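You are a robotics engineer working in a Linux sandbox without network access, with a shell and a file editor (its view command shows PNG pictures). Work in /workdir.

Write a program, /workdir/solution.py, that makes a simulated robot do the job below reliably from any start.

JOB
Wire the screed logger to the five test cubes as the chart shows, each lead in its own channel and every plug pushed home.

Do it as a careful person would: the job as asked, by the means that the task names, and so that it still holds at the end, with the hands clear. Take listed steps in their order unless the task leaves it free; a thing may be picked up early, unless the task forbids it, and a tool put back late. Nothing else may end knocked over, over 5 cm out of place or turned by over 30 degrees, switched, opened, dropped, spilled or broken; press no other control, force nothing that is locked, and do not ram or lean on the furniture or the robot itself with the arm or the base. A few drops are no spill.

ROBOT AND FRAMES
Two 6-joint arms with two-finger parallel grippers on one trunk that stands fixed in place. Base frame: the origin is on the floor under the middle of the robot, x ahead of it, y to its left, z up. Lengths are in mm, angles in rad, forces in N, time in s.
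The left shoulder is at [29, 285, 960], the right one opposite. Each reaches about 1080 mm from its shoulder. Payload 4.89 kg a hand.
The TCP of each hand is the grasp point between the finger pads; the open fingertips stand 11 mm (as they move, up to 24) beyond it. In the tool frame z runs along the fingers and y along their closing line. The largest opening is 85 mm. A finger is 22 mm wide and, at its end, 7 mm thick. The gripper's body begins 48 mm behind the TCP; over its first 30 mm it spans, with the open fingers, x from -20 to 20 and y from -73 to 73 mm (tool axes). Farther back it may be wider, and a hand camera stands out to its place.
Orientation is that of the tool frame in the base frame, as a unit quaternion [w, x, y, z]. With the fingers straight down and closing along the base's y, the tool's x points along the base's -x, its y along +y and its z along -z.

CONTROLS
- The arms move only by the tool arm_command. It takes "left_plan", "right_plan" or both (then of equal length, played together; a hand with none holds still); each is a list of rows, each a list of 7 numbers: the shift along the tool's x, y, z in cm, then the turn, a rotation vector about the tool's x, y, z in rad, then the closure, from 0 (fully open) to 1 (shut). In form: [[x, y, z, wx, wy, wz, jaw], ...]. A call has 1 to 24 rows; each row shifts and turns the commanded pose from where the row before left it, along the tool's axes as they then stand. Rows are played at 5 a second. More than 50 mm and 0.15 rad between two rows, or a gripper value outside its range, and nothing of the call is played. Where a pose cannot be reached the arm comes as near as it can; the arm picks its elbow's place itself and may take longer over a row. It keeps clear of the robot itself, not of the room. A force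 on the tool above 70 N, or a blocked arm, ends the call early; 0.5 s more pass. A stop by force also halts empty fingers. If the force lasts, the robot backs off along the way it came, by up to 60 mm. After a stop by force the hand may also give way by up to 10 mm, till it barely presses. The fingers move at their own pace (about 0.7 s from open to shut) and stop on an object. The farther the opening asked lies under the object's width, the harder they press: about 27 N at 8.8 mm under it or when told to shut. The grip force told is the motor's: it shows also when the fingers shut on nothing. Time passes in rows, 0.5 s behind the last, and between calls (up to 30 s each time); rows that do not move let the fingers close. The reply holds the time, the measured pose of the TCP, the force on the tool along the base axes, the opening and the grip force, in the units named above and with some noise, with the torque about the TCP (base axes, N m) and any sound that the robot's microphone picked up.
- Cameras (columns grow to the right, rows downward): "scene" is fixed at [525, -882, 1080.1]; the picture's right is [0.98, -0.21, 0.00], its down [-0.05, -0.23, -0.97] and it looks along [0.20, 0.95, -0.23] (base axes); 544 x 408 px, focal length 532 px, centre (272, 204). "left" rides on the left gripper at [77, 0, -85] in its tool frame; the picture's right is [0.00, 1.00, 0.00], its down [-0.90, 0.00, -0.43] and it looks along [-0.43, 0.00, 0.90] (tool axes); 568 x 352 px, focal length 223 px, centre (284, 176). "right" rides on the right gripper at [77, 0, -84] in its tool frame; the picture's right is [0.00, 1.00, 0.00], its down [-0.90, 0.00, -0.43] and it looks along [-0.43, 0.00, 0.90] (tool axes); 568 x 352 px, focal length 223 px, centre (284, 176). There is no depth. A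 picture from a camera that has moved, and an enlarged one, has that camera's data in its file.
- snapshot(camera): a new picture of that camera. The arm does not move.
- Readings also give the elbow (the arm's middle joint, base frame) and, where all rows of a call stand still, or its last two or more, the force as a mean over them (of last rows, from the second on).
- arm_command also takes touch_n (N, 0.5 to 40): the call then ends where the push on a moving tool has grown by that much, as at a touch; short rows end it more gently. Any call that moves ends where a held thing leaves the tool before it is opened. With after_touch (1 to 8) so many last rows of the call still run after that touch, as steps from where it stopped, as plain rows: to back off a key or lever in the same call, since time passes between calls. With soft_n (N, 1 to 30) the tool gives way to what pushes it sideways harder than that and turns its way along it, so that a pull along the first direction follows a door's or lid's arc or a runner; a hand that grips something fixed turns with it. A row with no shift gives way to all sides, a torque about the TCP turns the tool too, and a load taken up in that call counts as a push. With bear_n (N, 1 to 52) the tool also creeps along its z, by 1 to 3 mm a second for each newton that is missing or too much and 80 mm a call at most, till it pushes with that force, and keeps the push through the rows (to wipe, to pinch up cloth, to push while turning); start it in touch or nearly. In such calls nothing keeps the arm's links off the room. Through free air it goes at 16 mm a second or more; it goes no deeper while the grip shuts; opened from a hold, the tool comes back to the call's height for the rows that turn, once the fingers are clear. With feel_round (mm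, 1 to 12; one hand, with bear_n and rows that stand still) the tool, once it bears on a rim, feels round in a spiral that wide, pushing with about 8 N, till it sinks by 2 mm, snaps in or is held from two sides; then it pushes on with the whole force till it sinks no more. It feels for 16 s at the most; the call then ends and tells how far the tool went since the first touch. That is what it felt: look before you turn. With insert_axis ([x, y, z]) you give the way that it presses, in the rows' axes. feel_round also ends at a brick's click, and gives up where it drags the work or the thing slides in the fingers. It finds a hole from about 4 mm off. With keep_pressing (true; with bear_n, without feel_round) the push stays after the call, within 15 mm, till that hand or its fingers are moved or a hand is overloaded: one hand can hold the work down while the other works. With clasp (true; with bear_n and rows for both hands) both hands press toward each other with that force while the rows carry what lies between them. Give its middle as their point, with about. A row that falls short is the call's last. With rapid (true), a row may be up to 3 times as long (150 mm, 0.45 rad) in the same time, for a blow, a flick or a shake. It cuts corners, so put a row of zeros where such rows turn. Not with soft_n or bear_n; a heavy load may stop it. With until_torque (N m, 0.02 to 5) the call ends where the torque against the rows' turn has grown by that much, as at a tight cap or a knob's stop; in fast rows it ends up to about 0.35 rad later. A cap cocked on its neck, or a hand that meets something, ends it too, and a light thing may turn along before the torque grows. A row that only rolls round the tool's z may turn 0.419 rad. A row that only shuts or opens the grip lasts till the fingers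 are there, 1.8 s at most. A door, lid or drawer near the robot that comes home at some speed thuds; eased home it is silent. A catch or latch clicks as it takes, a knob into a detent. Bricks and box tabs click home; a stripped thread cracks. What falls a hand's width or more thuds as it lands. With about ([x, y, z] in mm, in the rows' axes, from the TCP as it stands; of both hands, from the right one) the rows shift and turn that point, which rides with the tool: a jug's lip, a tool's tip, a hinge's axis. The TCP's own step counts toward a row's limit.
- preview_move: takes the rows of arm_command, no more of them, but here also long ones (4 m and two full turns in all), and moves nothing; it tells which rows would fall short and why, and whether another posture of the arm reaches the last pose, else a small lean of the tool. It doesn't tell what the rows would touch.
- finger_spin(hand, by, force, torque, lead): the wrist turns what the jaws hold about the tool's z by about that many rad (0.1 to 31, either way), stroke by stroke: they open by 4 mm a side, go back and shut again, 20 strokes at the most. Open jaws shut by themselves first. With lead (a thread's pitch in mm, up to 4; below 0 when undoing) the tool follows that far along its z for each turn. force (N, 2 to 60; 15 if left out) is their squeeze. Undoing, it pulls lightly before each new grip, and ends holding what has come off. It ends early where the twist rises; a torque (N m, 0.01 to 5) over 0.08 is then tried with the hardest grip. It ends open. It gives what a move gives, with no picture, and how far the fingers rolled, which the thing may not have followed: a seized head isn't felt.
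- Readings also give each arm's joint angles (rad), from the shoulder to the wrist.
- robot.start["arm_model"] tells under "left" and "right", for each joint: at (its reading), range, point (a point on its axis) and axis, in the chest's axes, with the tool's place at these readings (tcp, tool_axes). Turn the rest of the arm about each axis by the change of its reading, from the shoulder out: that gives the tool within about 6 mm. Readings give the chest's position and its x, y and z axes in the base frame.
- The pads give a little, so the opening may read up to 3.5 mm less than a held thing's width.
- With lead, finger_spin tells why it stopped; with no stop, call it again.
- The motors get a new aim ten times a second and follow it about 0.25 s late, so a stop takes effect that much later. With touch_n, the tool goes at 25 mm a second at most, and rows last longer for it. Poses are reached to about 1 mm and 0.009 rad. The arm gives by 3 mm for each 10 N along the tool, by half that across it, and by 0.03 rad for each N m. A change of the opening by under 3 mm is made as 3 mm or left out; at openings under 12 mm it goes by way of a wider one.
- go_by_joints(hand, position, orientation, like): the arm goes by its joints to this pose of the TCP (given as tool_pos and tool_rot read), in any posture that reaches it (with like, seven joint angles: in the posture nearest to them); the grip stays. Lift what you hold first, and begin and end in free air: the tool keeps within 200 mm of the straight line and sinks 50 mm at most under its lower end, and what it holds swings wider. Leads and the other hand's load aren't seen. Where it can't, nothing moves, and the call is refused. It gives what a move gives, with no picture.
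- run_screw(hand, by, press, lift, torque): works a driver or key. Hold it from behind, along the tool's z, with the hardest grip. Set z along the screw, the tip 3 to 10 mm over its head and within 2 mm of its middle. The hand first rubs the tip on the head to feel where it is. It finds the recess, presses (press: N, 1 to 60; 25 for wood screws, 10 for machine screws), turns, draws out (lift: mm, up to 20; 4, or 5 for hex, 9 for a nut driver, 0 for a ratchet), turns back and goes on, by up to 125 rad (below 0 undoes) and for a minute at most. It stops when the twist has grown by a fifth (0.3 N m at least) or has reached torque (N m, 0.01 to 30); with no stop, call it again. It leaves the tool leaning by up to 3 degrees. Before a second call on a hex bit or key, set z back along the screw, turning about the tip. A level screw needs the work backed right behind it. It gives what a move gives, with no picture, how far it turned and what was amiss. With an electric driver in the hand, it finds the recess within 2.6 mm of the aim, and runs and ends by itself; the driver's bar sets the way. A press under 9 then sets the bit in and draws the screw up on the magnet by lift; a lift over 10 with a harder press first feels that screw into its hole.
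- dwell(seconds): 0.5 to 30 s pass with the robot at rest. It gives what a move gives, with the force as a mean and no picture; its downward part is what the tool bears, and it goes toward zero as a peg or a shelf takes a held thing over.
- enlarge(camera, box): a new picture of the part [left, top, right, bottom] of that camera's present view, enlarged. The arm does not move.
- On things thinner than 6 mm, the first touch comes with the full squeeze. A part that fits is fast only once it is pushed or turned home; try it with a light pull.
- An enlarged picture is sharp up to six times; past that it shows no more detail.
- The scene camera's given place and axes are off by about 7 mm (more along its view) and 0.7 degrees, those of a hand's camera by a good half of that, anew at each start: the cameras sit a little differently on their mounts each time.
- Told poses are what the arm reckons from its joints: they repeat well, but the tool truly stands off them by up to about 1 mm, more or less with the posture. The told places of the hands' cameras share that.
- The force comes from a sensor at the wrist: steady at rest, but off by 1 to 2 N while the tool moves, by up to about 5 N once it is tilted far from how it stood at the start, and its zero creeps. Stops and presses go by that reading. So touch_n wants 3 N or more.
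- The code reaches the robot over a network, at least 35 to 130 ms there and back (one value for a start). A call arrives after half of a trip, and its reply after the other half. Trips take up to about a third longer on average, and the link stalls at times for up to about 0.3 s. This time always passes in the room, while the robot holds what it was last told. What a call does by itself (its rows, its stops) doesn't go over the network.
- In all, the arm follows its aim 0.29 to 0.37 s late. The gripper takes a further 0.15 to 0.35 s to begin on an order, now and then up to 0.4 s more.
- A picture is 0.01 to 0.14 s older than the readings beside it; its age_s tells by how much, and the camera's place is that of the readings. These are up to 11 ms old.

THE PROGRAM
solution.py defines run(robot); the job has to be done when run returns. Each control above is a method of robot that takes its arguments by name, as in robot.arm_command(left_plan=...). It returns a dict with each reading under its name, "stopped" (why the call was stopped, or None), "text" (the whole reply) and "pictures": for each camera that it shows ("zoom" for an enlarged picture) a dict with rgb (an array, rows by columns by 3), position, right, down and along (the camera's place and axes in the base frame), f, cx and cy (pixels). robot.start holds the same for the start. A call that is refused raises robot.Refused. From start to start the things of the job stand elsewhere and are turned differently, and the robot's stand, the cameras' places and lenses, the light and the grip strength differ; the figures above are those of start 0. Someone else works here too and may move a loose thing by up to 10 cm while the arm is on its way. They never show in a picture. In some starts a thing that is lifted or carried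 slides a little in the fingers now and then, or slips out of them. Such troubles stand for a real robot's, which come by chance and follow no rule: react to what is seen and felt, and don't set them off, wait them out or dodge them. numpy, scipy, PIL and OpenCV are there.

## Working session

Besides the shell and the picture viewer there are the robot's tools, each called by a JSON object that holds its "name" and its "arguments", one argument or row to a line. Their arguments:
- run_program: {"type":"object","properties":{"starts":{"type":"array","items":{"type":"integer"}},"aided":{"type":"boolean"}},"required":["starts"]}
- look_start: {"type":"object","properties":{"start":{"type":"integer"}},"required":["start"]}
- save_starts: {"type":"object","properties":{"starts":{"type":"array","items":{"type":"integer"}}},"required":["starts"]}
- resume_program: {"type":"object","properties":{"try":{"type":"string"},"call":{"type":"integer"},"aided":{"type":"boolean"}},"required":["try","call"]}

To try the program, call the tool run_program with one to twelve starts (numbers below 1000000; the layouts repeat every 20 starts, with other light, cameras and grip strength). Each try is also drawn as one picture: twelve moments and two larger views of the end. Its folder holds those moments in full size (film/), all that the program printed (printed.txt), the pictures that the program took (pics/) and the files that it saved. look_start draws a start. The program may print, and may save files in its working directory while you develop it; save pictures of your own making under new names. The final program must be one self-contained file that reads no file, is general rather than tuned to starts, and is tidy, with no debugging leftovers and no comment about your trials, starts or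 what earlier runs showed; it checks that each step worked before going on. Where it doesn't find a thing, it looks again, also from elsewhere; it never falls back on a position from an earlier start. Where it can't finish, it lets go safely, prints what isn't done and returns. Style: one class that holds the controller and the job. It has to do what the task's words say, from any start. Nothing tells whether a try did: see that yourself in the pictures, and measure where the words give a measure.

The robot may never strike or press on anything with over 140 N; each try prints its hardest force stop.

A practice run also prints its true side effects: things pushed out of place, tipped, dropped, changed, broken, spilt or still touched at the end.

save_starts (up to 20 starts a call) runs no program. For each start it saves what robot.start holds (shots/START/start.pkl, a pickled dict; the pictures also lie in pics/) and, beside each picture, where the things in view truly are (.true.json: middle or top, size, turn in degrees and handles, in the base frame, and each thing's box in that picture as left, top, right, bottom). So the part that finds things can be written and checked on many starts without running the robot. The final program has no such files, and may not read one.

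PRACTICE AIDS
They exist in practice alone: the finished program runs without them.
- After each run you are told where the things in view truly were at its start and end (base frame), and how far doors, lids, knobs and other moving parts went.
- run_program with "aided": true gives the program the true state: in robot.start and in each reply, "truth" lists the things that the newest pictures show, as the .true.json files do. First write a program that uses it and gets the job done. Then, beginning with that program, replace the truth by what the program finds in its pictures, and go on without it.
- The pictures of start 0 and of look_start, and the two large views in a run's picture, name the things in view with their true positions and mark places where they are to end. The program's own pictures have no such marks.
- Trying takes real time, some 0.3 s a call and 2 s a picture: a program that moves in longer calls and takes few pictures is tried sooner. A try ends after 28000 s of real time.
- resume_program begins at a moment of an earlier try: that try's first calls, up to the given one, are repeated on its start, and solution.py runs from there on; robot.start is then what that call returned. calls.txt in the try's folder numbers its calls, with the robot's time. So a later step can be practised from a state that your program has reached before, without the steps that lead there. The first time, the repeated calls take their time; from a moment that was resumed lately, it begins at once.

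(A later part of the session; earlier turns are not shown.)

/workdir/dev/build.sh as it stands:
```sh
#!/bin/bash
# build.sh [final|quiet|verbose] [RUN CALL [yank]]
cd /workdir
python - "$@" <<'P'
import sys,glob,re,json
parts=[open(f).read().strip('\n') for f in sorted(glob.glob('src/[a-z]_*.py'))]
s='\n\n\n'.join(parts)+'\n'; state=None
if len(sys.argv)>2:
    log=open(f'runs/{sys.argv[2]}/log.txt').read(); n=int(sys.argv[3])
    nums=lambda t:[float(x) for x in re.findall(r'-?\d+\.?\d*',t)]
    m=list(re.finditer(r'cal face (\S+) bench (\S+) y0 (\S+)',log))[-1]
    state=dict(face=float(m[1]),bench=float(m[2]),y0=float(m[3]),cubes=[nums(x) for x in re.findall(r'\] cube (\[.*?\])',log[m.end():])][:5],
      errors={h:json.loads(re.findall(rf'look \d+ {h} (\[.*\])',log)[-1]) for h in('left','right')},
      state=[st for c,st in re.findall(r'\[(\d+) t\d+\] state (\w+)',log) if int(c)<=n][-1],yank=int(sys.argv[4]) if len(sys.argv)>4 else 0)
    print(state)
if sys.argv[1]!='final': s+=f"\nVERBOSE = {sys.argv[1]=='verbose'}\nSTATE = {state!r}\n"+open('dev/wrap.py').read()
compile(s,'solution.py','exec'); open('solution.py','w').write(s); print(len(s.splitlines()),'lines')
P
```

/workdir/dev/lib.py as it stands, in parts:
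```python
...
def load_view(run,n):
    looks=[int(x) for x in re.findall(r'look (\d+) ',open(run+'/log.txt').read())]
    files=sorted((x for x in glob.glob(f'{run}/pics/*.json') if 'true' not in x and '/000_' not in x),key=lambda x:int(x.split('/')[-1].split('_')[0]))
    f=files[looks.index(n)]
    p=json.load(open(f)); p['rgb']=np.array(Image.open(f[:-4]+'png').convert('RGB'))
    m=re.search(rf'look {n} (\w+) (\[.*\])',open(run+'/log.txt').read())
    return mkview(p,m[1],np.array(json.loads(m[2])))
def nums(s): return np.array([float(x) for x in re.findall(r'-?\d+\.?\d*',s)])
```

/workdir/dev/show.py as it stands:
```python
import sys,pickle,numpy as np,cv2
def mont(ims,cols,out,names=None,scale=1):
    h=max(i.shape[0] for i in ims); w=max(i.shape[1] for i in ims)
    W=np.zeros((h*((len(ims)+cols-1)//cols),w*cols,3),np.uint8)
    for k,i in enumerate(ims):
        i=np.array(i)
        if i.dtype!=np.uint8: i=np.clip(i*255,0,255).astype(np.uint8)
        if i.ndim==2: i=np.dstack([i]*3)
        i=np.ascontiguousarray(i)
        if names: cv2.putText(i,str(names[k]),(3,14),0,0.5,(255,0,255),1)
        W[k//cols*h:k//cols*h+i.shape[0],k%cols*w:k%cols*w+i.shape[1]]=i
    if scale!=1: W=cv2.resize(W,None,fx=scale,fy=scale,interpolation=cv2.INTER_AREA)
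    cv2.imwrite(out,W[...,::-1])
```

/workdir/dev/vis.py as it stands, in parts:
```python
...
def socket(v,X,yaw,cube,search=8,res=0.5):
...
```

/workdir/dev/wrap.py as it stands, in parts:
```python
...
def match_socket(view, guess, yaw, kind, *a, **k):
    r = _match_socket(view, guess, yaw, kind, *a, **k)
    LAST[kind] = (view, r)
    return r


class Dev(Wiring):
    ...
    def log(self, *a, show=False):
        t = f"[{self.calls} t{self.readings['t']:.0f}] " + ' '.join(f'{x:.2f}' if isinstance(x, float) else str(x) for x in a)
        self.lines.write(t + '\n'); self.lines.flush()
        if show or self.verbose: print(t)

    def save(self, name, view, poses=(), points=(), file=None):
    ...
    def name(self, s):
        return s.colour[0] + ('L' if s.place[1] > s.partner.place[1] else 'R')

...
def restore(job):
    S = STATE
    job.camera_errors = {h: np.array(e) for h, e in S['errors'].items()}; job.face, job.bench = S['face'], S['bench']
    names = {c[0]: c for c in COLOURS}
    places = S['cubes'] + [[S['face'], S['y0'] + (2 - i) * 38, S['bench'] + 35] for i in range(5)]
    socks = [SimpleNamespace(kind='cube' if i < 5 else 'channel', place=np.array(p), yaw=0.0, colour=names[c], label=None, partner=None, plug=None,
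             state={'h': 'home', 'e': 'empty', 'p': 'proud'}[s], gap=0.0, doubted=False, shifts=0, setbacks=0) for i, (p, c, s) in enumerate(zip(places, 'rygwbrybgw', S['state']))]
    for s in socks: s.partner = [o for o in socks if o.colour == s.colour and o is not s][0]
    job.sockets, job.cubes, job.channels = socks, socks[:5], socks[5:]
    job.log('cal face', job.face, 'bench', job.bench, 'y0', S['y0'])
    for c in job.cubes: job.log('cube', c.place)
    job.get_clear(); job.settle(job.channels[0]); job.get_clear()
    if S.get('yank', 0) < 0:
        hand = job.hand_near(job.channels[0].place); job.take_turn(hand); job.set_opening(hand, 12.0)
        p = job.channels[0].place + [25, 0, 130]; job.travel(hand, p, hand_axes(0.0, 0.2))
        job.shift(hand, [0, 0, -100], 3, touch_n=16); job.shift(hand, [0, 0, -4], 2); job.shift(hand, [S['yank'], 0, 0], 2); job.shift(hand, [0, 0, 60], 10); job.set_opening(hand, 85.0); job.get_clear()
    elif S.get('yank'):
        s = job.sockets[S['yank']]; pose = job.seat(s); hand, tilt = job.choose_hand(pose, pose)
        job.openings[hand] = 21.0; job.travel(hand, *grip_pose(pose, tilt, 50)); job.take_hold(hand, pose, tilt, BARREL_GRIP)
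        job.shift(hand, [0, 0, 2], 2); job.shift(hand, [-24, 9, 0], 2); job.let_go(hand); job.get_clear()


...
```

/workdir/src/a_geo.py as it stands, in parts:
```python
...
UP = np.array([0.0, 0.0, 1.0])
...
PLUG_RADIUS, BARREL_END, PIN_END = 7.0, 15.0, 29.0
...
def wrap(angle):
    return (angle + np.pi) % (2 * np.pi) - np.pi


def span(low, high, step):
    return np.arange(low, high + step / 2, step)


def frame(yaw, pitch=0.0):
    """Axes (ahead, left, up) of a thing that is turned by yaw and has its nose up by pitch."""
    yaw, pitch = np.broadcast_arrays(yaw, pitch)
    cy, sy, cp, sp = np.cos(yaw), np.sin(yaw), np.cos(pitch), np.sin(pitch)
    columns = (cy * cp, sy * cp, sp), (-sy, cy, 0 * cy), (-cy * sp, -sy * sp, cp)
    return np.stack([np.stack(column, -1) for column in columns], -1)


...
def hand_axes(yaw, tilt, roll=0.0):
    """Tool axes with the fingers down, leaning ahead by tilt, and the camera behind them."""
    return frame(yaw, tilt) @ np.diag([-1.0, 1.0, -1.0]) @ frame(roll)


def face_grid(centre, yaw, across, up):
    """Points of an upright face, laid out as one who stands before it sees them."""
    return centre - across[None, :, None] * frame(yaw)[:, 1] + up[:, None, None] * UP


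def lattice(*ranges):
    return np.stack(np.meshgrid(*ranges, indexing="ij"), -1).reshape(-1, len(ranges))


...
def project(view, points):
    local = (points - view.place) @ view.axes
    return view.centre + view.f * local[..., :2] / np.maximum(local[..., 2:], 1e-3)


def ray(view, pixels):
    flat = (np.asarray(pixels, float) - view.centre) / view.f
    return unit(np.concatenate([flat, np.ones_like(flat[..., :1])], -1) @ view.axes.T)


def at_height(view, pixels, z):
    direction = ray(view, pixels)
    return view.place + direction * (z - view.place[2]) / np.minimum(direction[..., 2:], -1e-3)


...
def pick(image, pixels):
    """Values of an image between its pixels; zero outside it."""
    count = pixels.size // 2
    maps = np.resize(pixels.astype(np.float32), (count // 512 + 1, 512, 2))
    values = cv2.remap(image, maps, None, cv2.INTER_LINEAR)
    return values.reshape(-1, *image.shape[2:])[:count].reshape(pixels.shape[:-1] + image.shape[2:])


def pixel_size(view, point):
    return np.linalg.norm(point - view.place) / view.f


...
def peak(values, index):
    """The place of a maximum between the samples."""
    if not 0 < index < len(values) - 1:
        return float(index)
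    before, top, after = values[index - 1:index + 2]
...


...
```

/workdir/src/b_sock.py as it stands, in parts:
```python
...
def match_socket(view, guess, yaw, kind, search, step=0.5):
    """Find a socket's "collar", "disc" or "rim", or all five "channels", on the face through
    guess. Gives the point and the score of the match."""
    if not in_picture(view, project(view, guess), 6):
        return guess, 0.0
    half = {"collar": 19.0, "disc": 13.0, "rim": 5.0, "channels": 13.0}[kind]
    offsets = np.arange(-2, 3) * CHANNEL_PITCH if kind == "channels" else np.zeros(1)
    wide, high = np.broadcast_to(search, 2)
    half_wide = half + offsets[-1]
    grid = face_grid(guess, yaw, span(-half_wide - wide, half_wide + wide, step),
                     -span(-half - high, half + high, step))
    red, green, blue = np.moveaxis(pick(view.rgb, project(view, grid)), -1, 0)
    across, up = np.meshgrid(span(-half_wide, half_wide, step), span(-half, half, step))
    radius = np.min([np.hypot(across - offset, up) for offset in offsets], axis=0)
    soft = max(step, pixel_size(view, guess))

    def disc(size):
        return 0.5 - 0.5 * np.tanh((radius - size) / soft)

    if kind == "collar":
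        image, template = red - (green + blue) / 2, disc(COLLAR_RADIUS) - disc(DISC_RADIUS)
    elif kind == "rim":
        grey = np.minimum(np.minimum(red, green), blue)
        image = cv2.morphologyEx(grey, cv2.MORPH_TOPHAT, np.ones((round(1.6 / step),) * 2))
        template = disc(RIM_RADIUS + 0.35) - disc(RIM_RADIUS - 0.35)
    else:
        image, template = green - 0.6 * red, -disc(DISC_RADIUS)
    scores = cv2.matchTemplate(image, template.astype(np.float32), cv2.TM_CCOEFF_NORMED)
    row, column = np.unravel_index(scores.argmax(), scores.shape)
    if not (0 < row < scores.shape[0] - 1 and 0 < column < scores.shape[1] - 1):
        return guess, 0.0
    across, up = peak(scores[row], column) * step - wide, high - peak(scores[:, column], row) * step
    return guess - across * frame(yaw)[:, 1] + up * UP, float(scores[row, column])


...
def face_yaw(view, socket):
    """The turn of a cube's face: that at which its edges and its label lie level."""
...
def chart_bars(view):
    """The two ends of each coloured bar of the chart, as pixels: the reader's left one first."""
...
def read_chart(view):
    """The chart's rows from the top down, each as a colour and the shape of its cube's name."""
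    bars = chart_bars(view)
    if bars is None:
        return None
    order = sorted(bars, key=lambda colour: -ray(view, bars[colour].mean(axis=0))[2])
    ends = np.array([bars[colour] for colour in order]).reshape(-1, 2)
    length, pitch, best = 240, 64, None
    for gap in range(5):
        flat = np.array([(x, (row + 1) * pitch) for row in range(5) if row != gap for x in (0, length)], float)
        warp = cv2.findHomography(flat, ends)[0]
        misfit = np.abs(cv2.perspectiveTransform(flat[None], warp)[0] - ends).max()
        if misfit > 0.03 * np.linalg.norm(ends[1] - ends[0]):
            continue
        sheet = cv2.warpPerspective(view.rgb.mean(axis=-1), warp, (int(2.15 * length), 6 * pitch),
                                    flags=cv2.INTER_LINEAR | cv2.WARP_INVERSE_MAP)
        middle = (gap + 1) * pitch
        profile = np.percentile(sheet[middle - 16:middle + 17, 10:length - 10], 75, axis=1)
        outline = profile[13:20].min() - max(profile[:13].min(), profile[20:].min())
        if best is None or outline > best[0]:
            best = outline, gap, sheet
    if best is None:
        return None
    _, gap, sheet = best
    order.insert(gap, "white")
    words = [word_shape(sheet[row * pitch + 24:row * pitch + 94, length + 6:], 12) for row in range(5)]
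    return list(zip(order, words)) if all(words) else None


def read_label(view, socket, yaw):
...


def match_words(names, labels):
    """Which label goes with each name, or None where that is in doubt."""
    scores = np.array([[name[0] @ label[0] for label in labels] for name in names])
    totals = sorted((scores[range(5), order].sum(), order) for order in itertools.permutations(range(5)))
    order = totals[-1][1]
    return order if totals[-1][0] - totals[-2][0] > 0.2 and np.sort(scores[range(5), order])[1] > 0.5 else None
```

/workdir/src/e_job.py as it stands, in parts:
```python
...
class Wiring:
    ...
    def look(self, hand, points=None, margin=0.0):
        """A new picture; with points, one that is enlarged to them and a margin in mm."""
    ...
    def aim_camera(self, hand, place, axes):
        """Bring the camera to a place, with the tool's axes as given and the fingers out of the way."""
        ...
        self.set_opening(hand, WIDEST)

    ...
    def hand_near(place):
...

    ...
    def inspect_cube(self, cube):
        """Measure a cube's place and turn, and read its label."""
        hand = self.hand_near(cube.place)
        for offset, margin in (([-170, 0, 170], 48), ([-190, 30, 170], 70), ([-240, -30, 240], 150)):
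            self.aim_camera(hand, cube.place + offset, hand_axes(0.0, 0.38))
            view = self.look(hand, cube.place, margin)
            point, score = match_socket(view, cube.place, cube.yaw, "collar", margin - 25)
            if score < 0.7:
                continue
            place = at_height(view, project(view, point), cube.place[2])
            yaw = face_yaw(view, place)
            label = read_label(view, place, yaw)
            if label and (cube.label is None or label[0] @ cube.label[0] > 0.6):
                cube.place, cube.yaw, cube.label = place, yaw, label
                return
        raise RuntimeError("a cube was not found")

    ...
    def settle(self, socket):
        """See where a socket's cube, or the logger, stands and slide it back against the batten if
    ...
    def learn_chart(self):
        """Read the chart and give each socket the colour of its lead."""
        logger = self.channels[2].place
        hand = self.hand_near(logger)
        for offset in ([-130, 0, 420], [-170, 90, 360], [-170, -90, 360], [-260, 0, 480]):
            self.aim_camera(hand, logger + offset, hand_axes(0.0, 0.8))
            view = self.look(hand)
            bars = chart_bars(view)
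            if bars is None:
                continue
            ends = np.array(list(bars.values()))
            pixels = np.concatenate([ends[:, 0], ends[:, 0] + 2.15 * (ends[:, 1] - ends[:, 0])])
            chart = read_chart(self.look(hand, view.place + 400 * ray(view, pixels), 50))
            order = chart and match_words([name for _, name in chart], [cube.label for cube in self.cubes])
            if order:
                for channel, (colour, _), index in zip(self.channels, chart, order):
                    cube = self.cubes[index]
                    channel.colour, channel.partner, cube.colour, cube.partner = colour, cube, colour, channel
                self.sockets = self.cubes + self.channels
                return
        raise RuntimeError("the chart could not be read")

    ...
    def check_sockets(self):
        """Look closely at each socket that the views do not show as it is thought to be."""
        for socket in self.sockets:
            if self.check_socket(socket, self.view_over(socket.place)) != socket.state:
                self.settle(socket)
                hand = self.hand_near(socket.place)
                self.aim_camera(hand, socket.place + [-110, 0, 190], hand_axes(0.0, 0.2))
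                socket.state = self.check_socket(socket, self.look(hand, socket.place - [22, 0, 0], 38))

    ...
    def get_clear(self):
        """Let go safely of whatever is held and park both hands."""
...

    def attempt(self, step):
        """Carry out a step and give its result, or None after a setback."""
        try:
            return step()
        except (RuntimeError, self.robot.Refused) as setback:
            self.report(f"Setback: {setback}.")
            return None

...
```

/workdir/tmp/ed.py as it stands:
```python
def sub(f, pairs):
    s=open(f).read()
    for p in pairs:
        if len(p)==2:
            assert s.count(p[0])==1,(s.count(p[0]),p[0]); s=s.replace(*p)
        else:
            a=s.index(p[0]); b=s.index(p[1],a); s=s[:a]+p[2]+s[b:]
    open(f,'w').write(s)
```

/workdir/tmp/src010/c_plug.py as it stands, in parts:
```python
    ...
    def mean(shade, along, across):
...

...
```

View /workdir/tmp/m.png

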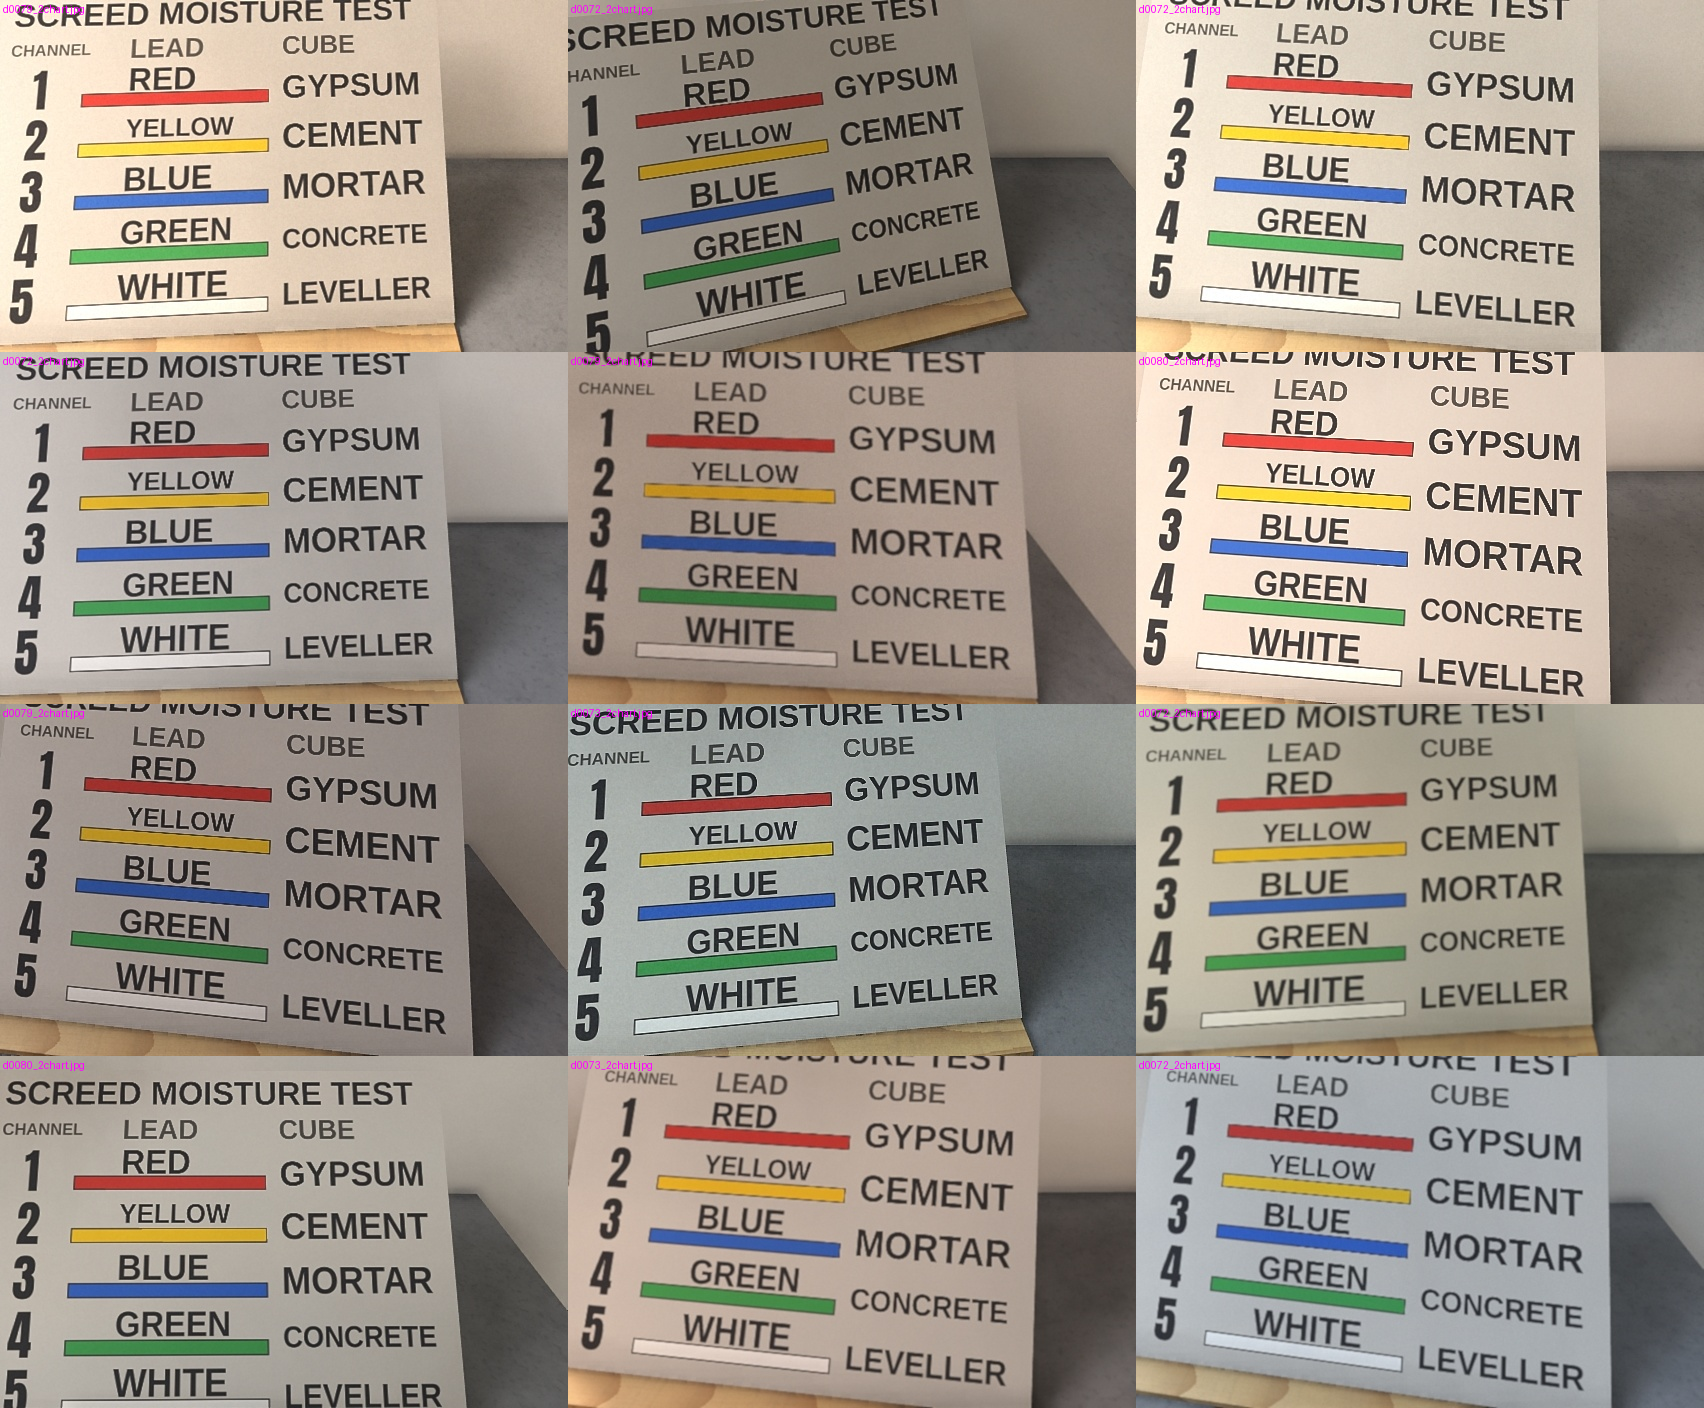

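```bash
cd /workdir && cat > dev/t20.py <<'P'
exec(open('/workdir/dev/lib.py').read())
def outlines(view):
    bars = chart_bars(view)
    if bars is None: return None
    order = sorted(bars, key=lambda colour: -ray(view, bars[colour].mean(axis=0))[2])
    ends = np.array([bars[colour] for colour in order]).reshape(-1, 2)
    length, pitch, out = 240, 64, {}
    for gap in range(5):
        flat = np.array([(x, (row + 1) * pitch) for row in range(5) if row != gap for x in (0, length)], float)
        warp = cv2.findHomography(flat, ends)[0]
        misfit = np.abs(cv2.perspectiveTransform(flat[None], warp)[0] - ends).max()/np.linalg.norm(ends[1] - ends[0])
        if misfit > 0.03: continue
        sheet = cv2.warpPerspective(view.rgb.mean(axis=-1), warp, (int(2.15 * length), 6 * pitch), flags=cv2.INTER_LINEAR | cv2.WARP_INVERSE_MAP)
        middle = (gap + 1) * pitch
        profile = np.percentile(sheet[middle - 16:middle + 17, 10:length - 10], 75, axis=1)
        out[gap]=round(float((profile[13:20].min() - max(profile[:13].min(), profile[20:].min()))/profile.max()),2)
    return out
for run in sorted(glob.glob('/workdir/runs/0[12][3-9]_*')):
    try: log=open(run+'/log.txt').read()
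    except Exception: continue
    m=re.search(r'\[(\d+) t\d+\] chart (\w+)',log)
    if not m: continue
    n=int(m[1]); cubes=re.findall(r'\[(\d+) t\d+\] cube (\[.*?\]) yaw (\S+)',log[:m.start()])
    last=[]
    for c in cubes:
        p=nums(c[1]); last=[l for l in last if abs(nums(l[1])[1]-p[1])>30]+[c]
    try:
        labels=[read_label(load_view(run,int(k)),nums(p),np.radians(float(y))) for k,p,y in last[-5:]]
        v=load_view(run,n); ch=read_chart(v); w=load_view(run,n-1); b=chart_bars(w)
    except Exception as e: print(run[14:],'err',e); continue
    S=np.array([[a[0]@l[0] for l in labels] for _,a in ch]); r,c=linear_sum_assignment(-S)
    e=np.array(list(b.values()))
    print(run[14:],m[2],outlines(v),S[r,c],'other',round(float(np.max(np.where(np.eye(5)[c]>0,-1,S))),2),'wide rows',e[...,1].min().round(),e[...,1].max().round(),'f',round(v.f))
P
python dev/t20.py 2>&1 | tail -50; python - <<'P'
exec(open('/workdir/dev/lib.py').read())
ims=[]
for run,n in (('023_start209',79),('023_start201',71)):
    v=load_view('/workdir/runs/'+run,n); im=np.clip(v.rgb,0,255).astype(np.uint8).copy()
    for k,e in chart_bars(v).items():
        for p in e: cv2.circle(im,tuple(int(x) for x in p),2,(255,0,255),-1)
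    ims.append(im[::-1,::-1])
Image.fromarray(np.hstack(ims)).resize((1704,528)).save('/workdir/tmp/m.png')
P
```

```text
015_start1 rygwbrybgw {0: 0.01, 4: 0.67} [0.97 0.96 0.96 0.96 0.96] other 0.19 wide rows 49.0 127.0 f 523
015_start10 rygwbrybgw {0: -0.0, 4: 0.36} [0.99 0.98 0.98 0.98 0.95] other 0.21 wide rows 57.0 127.0 f 560
015_start11 rygwbrybgw {0: -0.0, 4: 0.41} [0.98 0.99 0.98 0.96 0.97] other 0.2 wide rows 56.0 127.0 f 552
015_start12 rygwbrybgw {0: 0.0, 4: 0.43} [0.99 0.99 0.97 0.98 0.99] other 0.21 wide rows 48.0 119.0 f 529
015_start3 rygwbrybgw {0: 0.0, 4: 0.33} [0.98 0.98 0.95 0.94 0.98] other 0.19 wide rows 65.0 128.0 f 568
015_start5 rygwbrybgw {0: 0.0, 4: 0.54} [0.99 0.98 0.99 0.98 0.97] other 0.19 wide rows 44.0 119.0 f 521
015_start8 rygwbrybgw {0: 0.0, 4: 0.43} [0.99 0.99 0.99 0.98 0.99] other 0.2 wide rows 51.0 120.0 f 534
015_start9 rygwbrybgw {0: 0.0, 4: 0.47} [0.98 0.98 0.98 0.98 0.99] other 0.19 wide rows 68.0 139.0 f 499
019_start0 rygwbrybgw {0: 0.0, 4: 0.34} [0.99 0.98 0.99 0.97 0.97] other 0.21 wide rows 57.0 123.0 f 550
019_start13 rygwbrybgw {0: 0.01, 4: 0.39} [0.99 0.98 0.98 0.97 0.99] other 0.21 wide rows 45.0 119.0 f 510
019_start14 rygwbrybgw {0: 0.0, 4: 0.39} [0.99 0.99 0.97 0.98 0.98] other 0.19 wide rows 69.0 131.0 f 564
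019_start15 rygwbrybgw {0: 0.0, 4: 0.37} [0.97 0.99 0.98 0.97 0.97] other 0.2 wide rows 50.0 126.0 f 516
019_start16 rygwbrybgw {0: -0.0, 4: 0.39} [0.99 0.98 0.95 0.98 0.98] other 0.19 wide rows 53.0 127.0 f 537
019_start17 rygwbrybgw {0: 0.0, 4: 0.33} [0.98 0.99 0.99 0.99 0.98] other 0.22 wide rows 49.0 122.0 f 543
019_start18 rygwbrybgw {0: 0.0, 4: 0.52} [0.99 0.99 0.98 0.95 0.98] other 0.2 wide rows 59.0 127.0 f 565
019_start19 rygwbrybgw {0: 0.0, 4: 0.55} [0.98 0.96 0.98 0.96 0.99] other 0.2 wide rows 46.0 116.0 f 516
019_start2 rygwbrybgw {0: 0.0, 4: 0.42} [0.99 0.96 0.97 0.97 0.98] other 0.23 wide rows 56.0 125.0 f 552
019_start4 rygwbrybgw {0: -0.0, 4: 0.38} [0.98 0.99 0.97 0.98 0.99] other 0.21 wide rows 64.0 129.0 f 570
019_start6 rygwbrybgw {0: 0.0, 4: 0.35} [0.99 0.98 0.98 0.98 0.97] other 0.2 wide rows 51.0 123.0 f 544
019_start7 rygwbrybgw {0: -0.01, 4: 0.4} [0.98 0.98 0.99 0.97 0.99] other 0.2 wide rows 37.0 113.0 f 506
023_start200 rygwbrybgw {0: 0.01, 4: 0.45} [0.98 0.98 0.98 0.98 0.99] other 0.21 wide rows 57.0 124.0 f 536
023_start201 rygwbrybgw {0: 0.01, 4: 0.54} [0.99 0.99 0.98 0.96 0.98] other 0.23 wide rows 47.0 126.0 f 523
023_start202 rygwbrybgw {0: 0.01, 4: 0.47} [0.98 0.99 0.99 0.98 0.98] other 0.18 wide rows 57.0 125.0 f 560
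023_start203 rygwbrybgw {0: 0.0, 4: 0.46} [0.98 0.97 0.99 0.98 0.96] other 0.2 wide rows 63.0 127.0 f 552
023_start204 rygwbrybgw {0: -0.0, 4: 0.33} [0.98 0.98 0.99 0.98 0.99] other 0.2 wide rows 67.0 130.0 f 576
023_start205 rygwbrybgw {0: -0.0, 4: 0.58} [0.99 0.98 0.98 0.94 0.99] other 0.2 wide rows 37.0 113.0 f 518
023_start206 rygwbrybgw {0: 0.0, 4: 0.56} [0.98 0.97 0.97 0.97 0.98] other 0.21 wide rows 53.0 123.0 f 552
023_start207 rygwbrybgw {0: -0.01, 4: 0.64} [0.99 0.97 0.98 0.98 0.98] other 0.21 wide rows 46.0 119.0 f 518
023_start208 rygwbrybgw {0: 0.0, 4: 0.33} [0.98 0.98 0.99 0.96 0.98] other 0.21 wide rows 53.0 122.0 f 533
023_start209 rygwbwrybg {0: -0.0, 4: -0.42} [-0.05  0.94  0.98  0.95  0.97] other 0.31 wide rows 27.0 102.0 f 487
023_start210 rygwbrybgw {0: 0.01, 4: 0.34} [0.98 0.99 0.93 0.99 0.94] other 0.2 wide rows 57.0 127.0 f 564
023_start211 rygwbrybgw {0: -0.0, 4: 0.32} [0.96 0.94 0.98 0.97 0.99] other 0.22 wide rows 59.0 129.0 f 560
```

View /workdir/tmp/m.png

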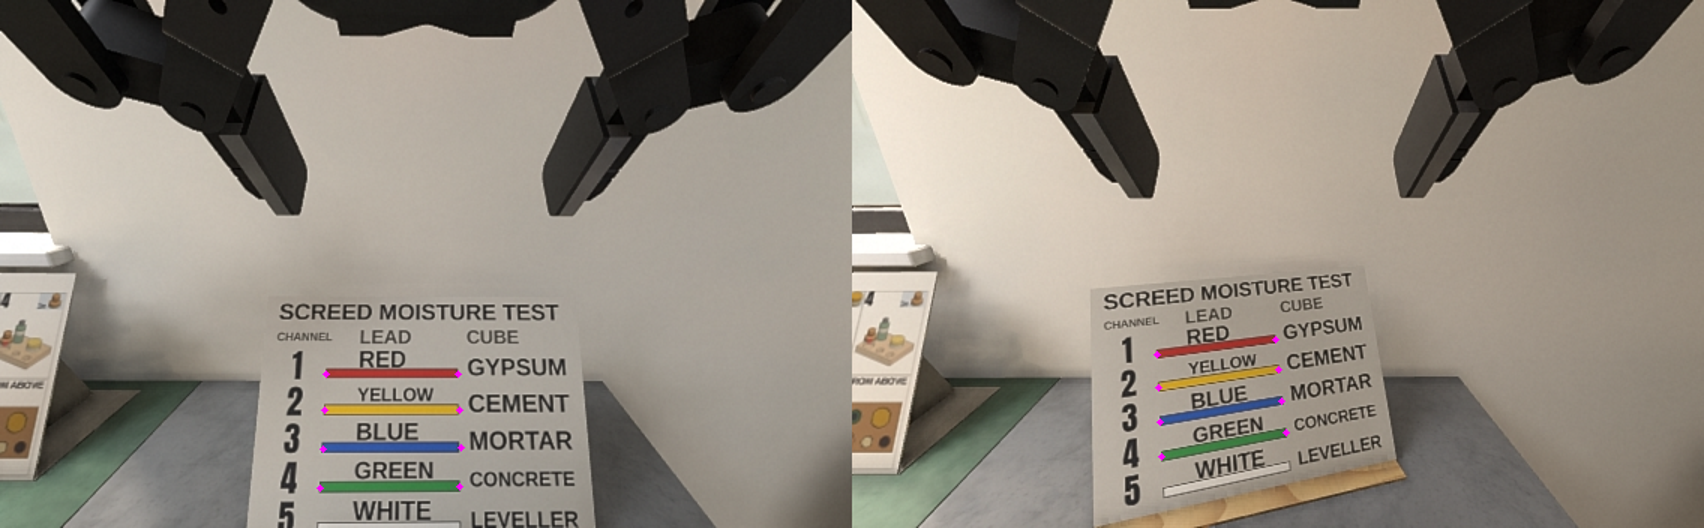

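```bash
cd /workdir && cd tmp && python - <<'P'
from ed import sub
sub('../src/b_sock.py',[
('''    """The chart's rows from the top down, each as a colour and the shape of its cube's name."""''',
 '''    """The chart's rows from the top down, each as a colour and the shape of its cube's name.
    The white bar is known by its outline."""'''),
('''        outline = profile[13:20].min() - max(profile[:13].min(), profile[20:].min())
        if best is None or outline > best[0]:
''','''        outline = (profile[13:20].min() - max(profile[:13].min(), profile[20:].min())) / (profile.max() + 1)
        if outline > (best[0] if best else 0.12):
'''),
('''    return order if totals[-1][0] - totals[-2][0] > 0.2 and np.sort(scores[range(5), order])[1] > 0.5 else None''',
 '''    return order if totals[-1][0] - totals[-2][0] > 0.2 and scores[range(5), order].min() > 0.5 else None'''),
])
sub('../src/e_job.py',[
('''        for offset in ([-130, 0, 420], [-170, 90, 360], [-170, -90, 360], [-260, 0, 480]):
            self.aim_camera(hand, logger + offset, hand_axes(0.0, 0.8))''',
 '''        for offset, tilt in (([-130, 0, 420], 0.62), ([-170, 90, 360], 0.75), ([-170, -90, 360], 0.75),
                             ([-260, 0, 480], 0.7)):
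            self.aim_camera(hand, logger + offset, hand_axes(0.0, tilt))'''),
('''400 * ray(view, pixels), 50))''','''400 * ray(view, pixels), 60))'''),
])
sub('../dev/wrap.py',[('''    if S.get('yank', 0) < 0:
''','''    if S.get('yank') == 99:
        for cube in job.cubes:
            hand = job.hand_near(cube.place)
            for offset, margin in (([-170, 0, 170], 48), ([-190, 30, 170], 70), ([-240, -30, 240], 150)):
                job.aim_camera(hand, cube.place + offset, hand_axes(0.0, 0.38)); job.look(hand, cube.place, margin); job.log('PLUGGED', cube.colour, cube.place, margin)
        job.get_clear(); job.run = lambda: None
    elif S.get('yank', 0) < 0:
''')])
P
cd .. && grep -n "END" runs/023_start200/log.txt | cut -c1-40; tail -1 runs/023_start200/calls.txt; dev/build.sh quiet 023_start200 466 99
```

```text
678:[466 t836] END hhhhhhhhhh wL wR gR b
466 835.5 s arm_command
{'face': 837.51, 'bench': 739.83, 'y0': -89.73, 'cubes': [[838.0, 201.9, 774.6], [837.7, 124.0, 774.9], [837.6, 46.0, 774.9], [837.9, -225.5, 774.9], [836.0, -313.7, 774.9]], 'errors': {'left': [-1.289, -2.3015, 4.5853, -0.0015, -0.0023, -0.0037], 'right': [3.3102, -0.0952, 5.9054, -0.0004, -0.0039, -0.001]}, 'state': 'ehhhhhhhhh', 'yank': 99}
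1538 lines
```

{"name": "resume_program", "arguments": {
  "try": "023_start200",
  "call": 466
}}

```text
start 200: the program ran to its end; ended at 889 s after 53 calls; force stops 0; side effects: none; picture: runs/024_start200/film.png
truly, at the start (base frame, mm): red lead middle [640.0, 94.0, 744.0]; red plug middle [742.0, 112.0, 747.0], turned -93.0 degrees; red plug middle [734.0, 55.0, 747.0], turned -98.0 degrees; yellow lead middle [682.0, 192.0, 743.0]; yellow plug middle [760.0, 259.0, 747.0], turned -66.0 degrees; yellow plug middle [784.0, 205.0, 747.0], turned -67.0 degrees; blue lead middle [626.0, -318.0, 744.0]; blue plug middle [724.0, -285.0, 747.0], turned -87.0 degrees; blue plug middle [725.0, -345.0, 747.0], turned -89.0 degrees; green lead middle [679.0, -63.0, 743.0]; green plug middle [781.0, -50.0, 747.0], turned -99.0 degrees; green plug middle [771.0, -109.0, 747.0], turned -99.0 degrees; white lead middle [660.0, -231.0, 743.0]; white plug middle [749.0, -178.0, 747.0], turned -76.0 degrees; white plug middle [763.0, -236.0, 747.0], turned -76.0 degrees; gypsum cube middle [873.0, 202.0, 775.0], turned -90.0 degrees
truly, at the end (base frame, mm): red lead middle [737.0, 92.0, 755.0]; red plug middle [826.0, 202.0, 775.0], turned -90.0 degrees; red plug middle [826.0, -14.0, 775.0], turned -90.0 degrees; yellow lead middle [732.0, 39.0, 756.0]; yellow plug middle [826.0, 123.0, 775.0], turned -90.0 degrees; yellow plug middle [826.0, -52.0, 775.0], turned -90.0 degrees; blue lead middle [737.0, -202.0, 760.0]; blue plug middle [826.0, -90.0, 775.0], turned -90.0 degrees; blue plug middle [826.0, -318.0, 775.0], turned -90.0 degrees; green lead middle [732.0, -42.0, 755.0]; green plug middle [826.0, 45.0, 775.0], turned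 -90.0 degrees; green plug middle [826.0, -128.0, 775.0], turned -90.0 degrees; white lead middle [729.0, -196.0, 756.0]; white plug middle [826.0, -166.0, 775.0], turned -90.0 degrees; white plug middle [826.0, -226.0, 775.0], turned -90.0 degrees; dark stain pot middle [663.0, 515.0, 763.0], turned -90.0 degrees
[51 t889] END ehhhhhhhhh
```

```bash
cd /workdir && cat > dev/t21.py <<'P'
exec(open('/workdir/dev/lib.py').read())
def arch(view,guess,yaw,search,step=0.5,masked=True):
    half=19.0
    grid = face_grid(guess, yaw, span(-half - search, half + search, step), -span(-half - search, half + search, step))
    red, green, blue = np.moveaxis(pick(view.rgb, project(view, grid)), -1, 0)
    across, down = np.meshgrid(span(-half, half, step), span(-half, half, step))
    radius=np.hypot(across,down); soft = max(step, pixel_size(view, guess))
    disc=lambda s:0.5 - 0.5 * np.tanh((radius - s) / soft)
    image, template = red - (green + blue) / 2, disc(15) - disc(9)
    mask=((radius>7.8)&(down<0)).astype(np.float32)
    scores=np.nan_to_num(cv2.matchTemplate(image, template.astype(np.float32), cv2.TM_CCOEFF_NORMED,mask=mask),posinf=0,neginf=0)
    row, column = np.unravel_index(scores.argmax(), scores.shape)
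    across, up = peak(scores[row], column) * step - search, search - peak(scores[:, column], row) * step
    return guess - across * frame(yaw)[:, 1] + up * UP, float(scores[row, column])
run='/workdir/runs/024_start200'; log=open(run+'/log.txt').read()
items=[(run,int(n),c,nums(p),int(m)) for n,c,p,m in re.findall(r'\[(\d+) t\d+\] PLUGGED (\w+) (\[.*?\]) (\d+)',log)]
items+=[('/workdir/runs/023_start209',n,'blue209',np.array([887.8,-204.5,773.8]),m) for n,m in ((352,48),(355,70),(358,150))]
ims=[]
for run,n,c,p,m in items:
    v=load_view(run,n); out=[]
    for name,(q,s) in (('collar',match_socket(v,p,0.0,'collar',m-25)),('arch',arch(v,p,0.0,m-25))):
        q=at_height(v,project(v,q),p[2]); y=face_yaw(v,q)
        out.append(f'{name} {s:.2f} {(q-p)[:2]} yaw {np.degrees(y):.1f}')
    print(c,m,' | '.join(out))
    if m==48: ims.append(np.clip(v.rgb,0,255).astype(np.uint8)[::-1,::-1])
Image.fromarray(np.vstack([np.hstack(ims[:3]),np.hstack(ims[3:])])).save('/workdir/tmp/m.png')
P
python dev/t21.py; grep "\] cube" runs/023_start200/log.txt
```

```text
red 48 collar 0.00 [ 0. -0.] yaw -40.0 | arch 0.45 [-23.03 -60.43] yaw -40.0
red 70 collar 0.00 [0. 0.] yaw -40.0 | arch 0.00 [ 53.84 153.15] yaw -40.0
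red 150 collar 0.59 [0.76 0.06] yaw 0.0 | arch 0.99 [0.49 0.08] yaw 0.0
yellow 48 collar 0.70 [1.3  0.03] yaw 0.1 | arch 0.98 [1.01 0.19] yaw 0.1
yellow 70 collar 0.70 [ 0.73 -0.16] yaw 0.2 | arch 0.97 [ 0.46 -0.03] yaw 0.2
yellow 150 collar 0.73 [ 1.16 -0.38] yaw 0.0 | arch 0.99 [ 0.94 -0.38] yaw 0.0
green 48 collar 0.68 [1.13 0.44] yaw 0.2 | arch 0.99 [1.12 0.46] yaw 0.2
green 70 collar 0.64 [0.8  0.21] yaw 0.1 | arch 0.98 [0.75 0.18] yaw 0.1
green 150 collar 0.68 [ 0.77 -0.16] yaw 0.1 | arch 0.99 [ 0.72 -0.18] yaw 0.1
white 48 collar 0.00 [0. 0.] yaw -40.0 | arch 0.00 [ 29.94 -22.32] yaw -40.0
white 70 collar 0.00 [0. 0.] yaw -33.0 | arch 0.47 [-15.89  56.12] yaw -5.3
white 150 collar 0.84 [ 1.11 -0.03] yaw -0.1 | arch 0.99 [ 1.03 -0.04] yaw -0.1
blue 48 collar 0.54 [ 2.6 -2.8] yaw 0.1 | arch 0.98 [ 2.51 -2.71] yaw 0.1
blue 70 collar 0.49 [ 2.26 -2.73] yaw -0.1 | arch 0.99 [ 2.28 -2.79] yaw -0.1
blue 150 collar 0.53 [ 2.55 -3.44] yaw -0.0 | arch 0.99 [ 2.51 -3.45] yaw -0.0
blue209 48 collar 0.53 [-2.57  7.8 ] yaw -6.4 | arch 0.98 [-2.35  8.26] yaw -6.4
blue209 70 collar 0.51 [-2.23  7.67] yaw -6.3 | arch 0.98 [-2.02  8.03] yaw -6.3
blue209 150 collar 0.81 [ 1.49 78.8 ] yaw 0.3 | arch 0.98 [ 1.3 78.7] yaw 0.4
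[52 t69] cube [838.  201.9 774.6] yaw 0.04 dx 0.48
[55 t72] cube [837.7 124.  774.9] yaw 0.11 dx 0.21
[58 t75] cube [837.6  46.  774.9] yaw 0.08 dx 0.06
[62 t82] cube [ 837.9 -225.5  774.9] yaw -0.02 dx 0.40
[65 t85] cube [ 836.  -313.7  774.9] yaw -5.41 dx -1.54
[72 t98] cube [ 838.6 -317.2  774.9] yaw 0.03 dx 1.13
```

View /workdir/tmp/m.png

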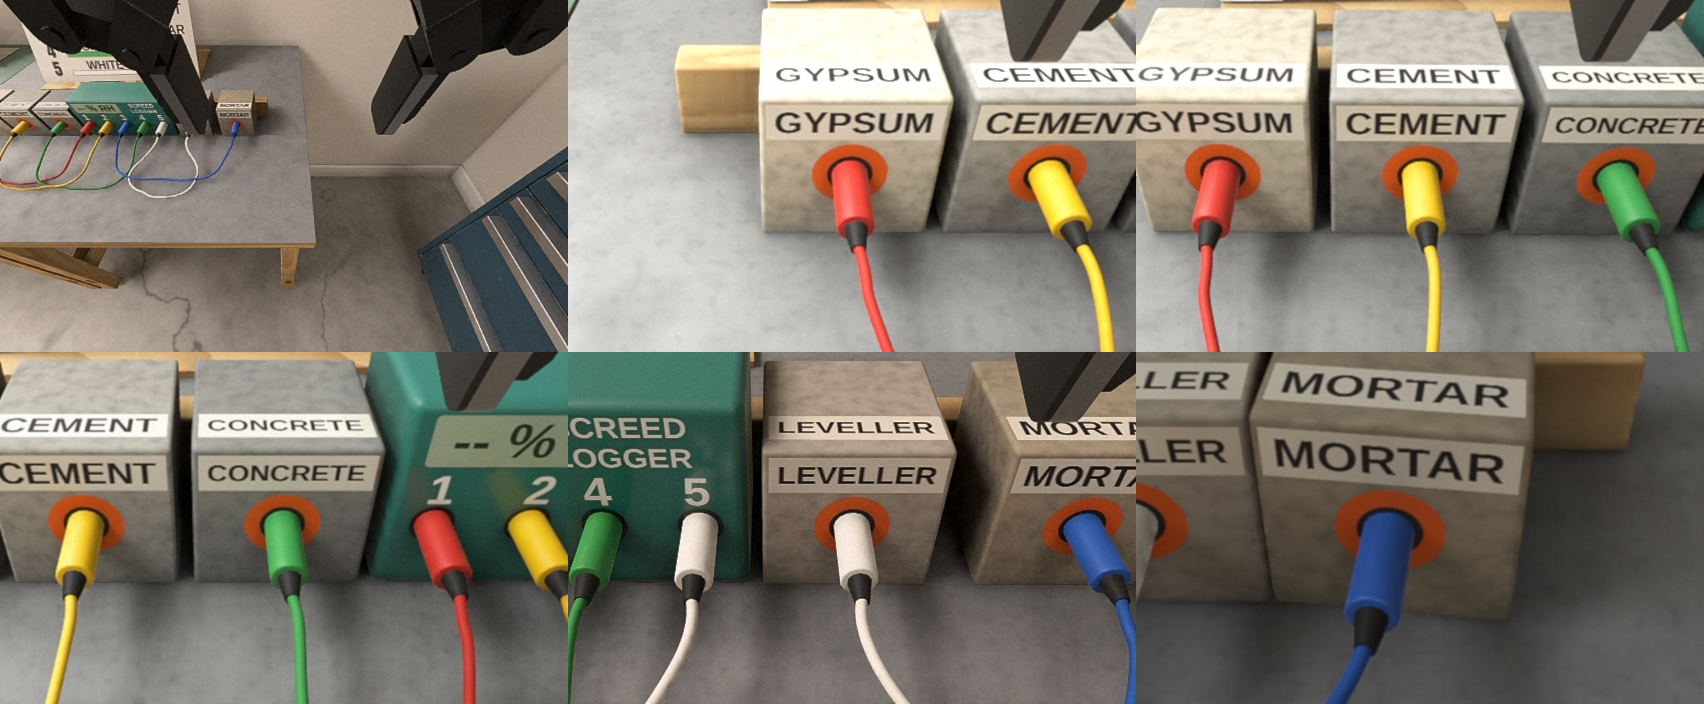

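```bash
cd /workdir && cd tmp && python - <<'P'
from ed import sub
sub('../src/b_sock.py',[
('''    """Find a socket's "collar", "disc" or "rim", or all five "channels", on the face through
    guess. Gives the point and the score of the match."""''',
'''    """Find a socket's "collar", "disc" or "rim", the "arch" of its collar that no plug hides, or all
    five "channels", on the face through guess. Gives the point and the score of the match."""'''),
('''    half = {"collar": 19.0, "disc": 13.0,''','''    half = {"collar": 19.0, "arch": 19.0, "disc": 13.0,'''),
('''    across, up = np.meshgrid(span(-half_wide, half_wide, step), span(-half, half, step))
    radius = np.min([np.hypot(across - offset, up) for offset in offsets], axis=0)
''','''    across, down = np.meshgrid(span(-half_wide, half_wide, step), span(-half, half, step))
    radius = np.min([np.hypot(across - offset, down) for offset in offsets], axis=0)
'''),
('''    if kind == "collar":
        image''','''    if kind in ("collar", "arch"):
        image'''),
('''    scores = cv2.matchTemplate(image, template.astype(np.float32), cv2.TM_CCOEFF_NORMED)
    row, column = np.unravel_index(scores.argmax(), scores.shape)
    if not (0''','''    mask = np.float32((down < 0) & (radius > PLUG_RADIUS + 0.8)) if kind == "arch" else None
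    scores = cv2.matchTemplate(image, template.astype(np.float32), cv2.TM_CCOEFF_NORMED, mask=mask)
    scores[~(np.abs(scores) <= 1)] = 0
    row, column = np.unravel_index(scores.argmax(), scores.shape)
    if not (0'''),
('''def match_words(names, labels):''','''def cubes_near(view, socket, reach):
    """The socket's place, the turn and the label of each cube within reach of a place, the nearest first."""
    steps = np.arange(-(reach // 30), reach // 30 + 1) * 30.0
    for shift in sorted(lattice(steps, steps, [0.0]), key=np.linalg.norm):
        point, score = match_socket(view, socket + shift, 0.0, "arch", 23)
        if score > 0.8:
            place = at_height(view, project(view, point), socket[2])
            yaw = face_yaw(view, place)
            label = read_label(view, place, yaw)
            if label:
                yield place, yaw, label


def match_words(names, labels):'''),
])
sub('../src/e_job.py',[
('''        """Measure a cube's place and turn, and read its label."""''','''        """Measure a cube's place and turn. Its label, once read, tells it from its neighbours."""'''),
('''            view = self.look(hand, cube.place, margin)
            point, score = match_socket(view, cube.place, cube.yaw, "collar", margin - 25)
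            if score < 0.7:
                continue
            place = at_height(view, project(view, point), cube.place[2])
            yaw = face_yaw(view, place)
            label = read_label(view, place, yaw)
            if label and (cube.label is None or label[0] @ cube.label[0] > 0.6):
                cube.place, cube.yaw, cube.label = place, yaw, label
                return
''','''            for place, yaw, label in cubes_near(self.look(hand, cube.place, margin), cube.place, margin - 40):
                if cube.label is None or label[0] @ cube.label[0] > 0.6:
                    cube.place, cube.yaw, cube.label = place, yaw, label
                    return
'''),
('''!= socket.state:
                self.settle(socket)
''','''!= socket.state:
                self.attempt(self.settle, socket)
'''),
('''    def attempt(self, step):
        """Carry out a step and give its result, or None after a setback."""
        try:
            return step()
''','''    def attempt(self, step, *arguments):
        """Carry out a step and give its result, or None after a setback."""
        try:
            return step(*arguments)
'''),
])
P
cd .. && sed -i 's|f=files\[looks.index(n)\]|f=files[looks.index(n)+len(files)-len(looks)]|' dev/lib.py && cat > dev/t21.py <<'P'
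exec(open('/workdir/dev/lib.py').read())
run='/workdir/runs/024_start200'; log=open(run+'/log.txt').read()
items=[(run,int(n),c,nums(p),int(m)) for n,c,p,m in re.findall(r'\[(\d+) t\d+\] PLUGGED (\w+) (\[.*?\]) (\d+)',log)]
items+=[('/workdir/runs/023_start209',n,'blue209',np.array([887.8,-204.5,773.8]),m) for n,m in ((352,48),(355,70),(358,150))]
for run,n,c,p,m in items:
    v=load_view(run,n); t=time.time(); found=list(cubes_near(v,p,m-40))
    print(c,m,len(found),[( (q-p)[:2].round(1).tolist(),round(float(np.degrees(y)),1),round(float(l[0]@found[0][2][0]),2)) for q,y,l in found[:1]+found[-1:]],f'{time.time()-t:.1f}s')
d=[]
for run in sorted(glob.glob('/workdir/runs/023_*')+glob.glob('/workdir/runs/019_*')):
    log=open(run+'/log.txt').read()
    for n,p,y in re.findall(r'\[(\d+) t\d+\] cube (\[.*?\]) yaw (\S+)',log):
        p=nums(p); f=next(cubes_near(load_view(run,int(n)),p+[2,-3,0],8),None)
        if f is None: print('NONE',run,n); continue
        d.append([*(f[0]-p)[:2],np.degrees(f[1])-float(y)])
d=np.array(d); print(len(d),'arch-collar mean',d.mean(0),'max',np.abs(d).max(0))
P
python dev/t21.py; python dev/t20.py 2>&1 | grep -c "rygwbrybgw"; python - <<'P'
exec(open('/workdir/dev/lib.py').read())
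print('209 chart now:',read_chart(load_view('/workdir/runs/023_start209',80)))
P
```

```text
red 48 1 [([0.5, 0.1], 0.0, 1.0), ([0.5, 0.1], 0.0, 1.0)] 0.5s
red 70 2 [([1.0, 0.3], 0.0, 1.0), ([3.7, -0.1], 0.0, 0.99)] 0.8s
red 150 3 [([0.4, 0.1], -0.0, 1.0), ([0.5, -78.0], 0.2, 0.17)] 1.4s
yellow 48 1 [([0.9, -0.4], 0.0, 1.0), ([0.9, -0.4], 0.0, 1.0)] 0.3s
yellow 70 2 [([0.9, 0.1], 0.1, 1.0), ([3.6, -0.3], 0.1, 1.0)] 0.8s
yellow 150 5 [([0.4, -0.2], 0.2, 1.0), ([0.3, 77.8], 0.1, -0.05)] 2.0s
green 48 1 [([0.7, -0.2], 0.1, 1.0), ([0.7, -0.2], 0.1, 1.0)] 0.3s
green 70 2 [([1.0, -0.1], 0.2, 1.0), ([3.7, -0.5], 0.2, 1.0)] 0.8s
green 150 3 [([0.8, 0.0], 0.1, 1.0), ([0.5, 77.5], 0.1, -0.12)] 1.5s
white 48 1 [([1.0, -0.0], -0.1, 1.0), ([1.0, -0.0], -0.1, 1.0)] 0.4s
white 70 1 [([0.7, 0.1], 0.1, 1.0), ([0.7, 0.1], 0.1, 1.0)] 0.4s
white 150 2 [([0.2, 0.1], -0.1, 1.0), ([0.5, -91.0], -0.1, 0.15)] 1.0s
blue 48 1 [([2.5, -3.4], -0.0, 1.0), ([2.5, -3.4], -0.0, 1.0)] 0.4s
blue 70 3 [([2.2, -3.2], 0.1, 1.0), ([4.8, -3.7], 0.2, 0.98)] 1.1s
blue 150 2 [([2.5, -3.4], 0.2, 1.0), ([2.1, 87.7], 0.3, 0.13)] 0.9s
blue209 48 1 [([-2.4, 8.3], -6.4, 1.0), ([-2.4, 8.3], -6.4, 1.0)] 0.3s
blue209 70 2 [([-2.0, 8.0], -6.3, 1.0), ([-2.0, 8.0], -6.3, 1.0)] 0.7s
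blue209 150 4 [([-1.9, 8.6], -6.3, 1.0), ([1.3, 78.7], 0.4, 0.27)] 1.5s
137 arch-collar mean [ 0.22  0.01 -0.  ] max [0.42 1.39 0.06]
29
209 chart now: None
```

```bash
cd /workdir && awk 'length>120{print FILENAME": "FNR": "length}' src/*.py; dev/build.sh quiet
```

```text
1547 lines
```

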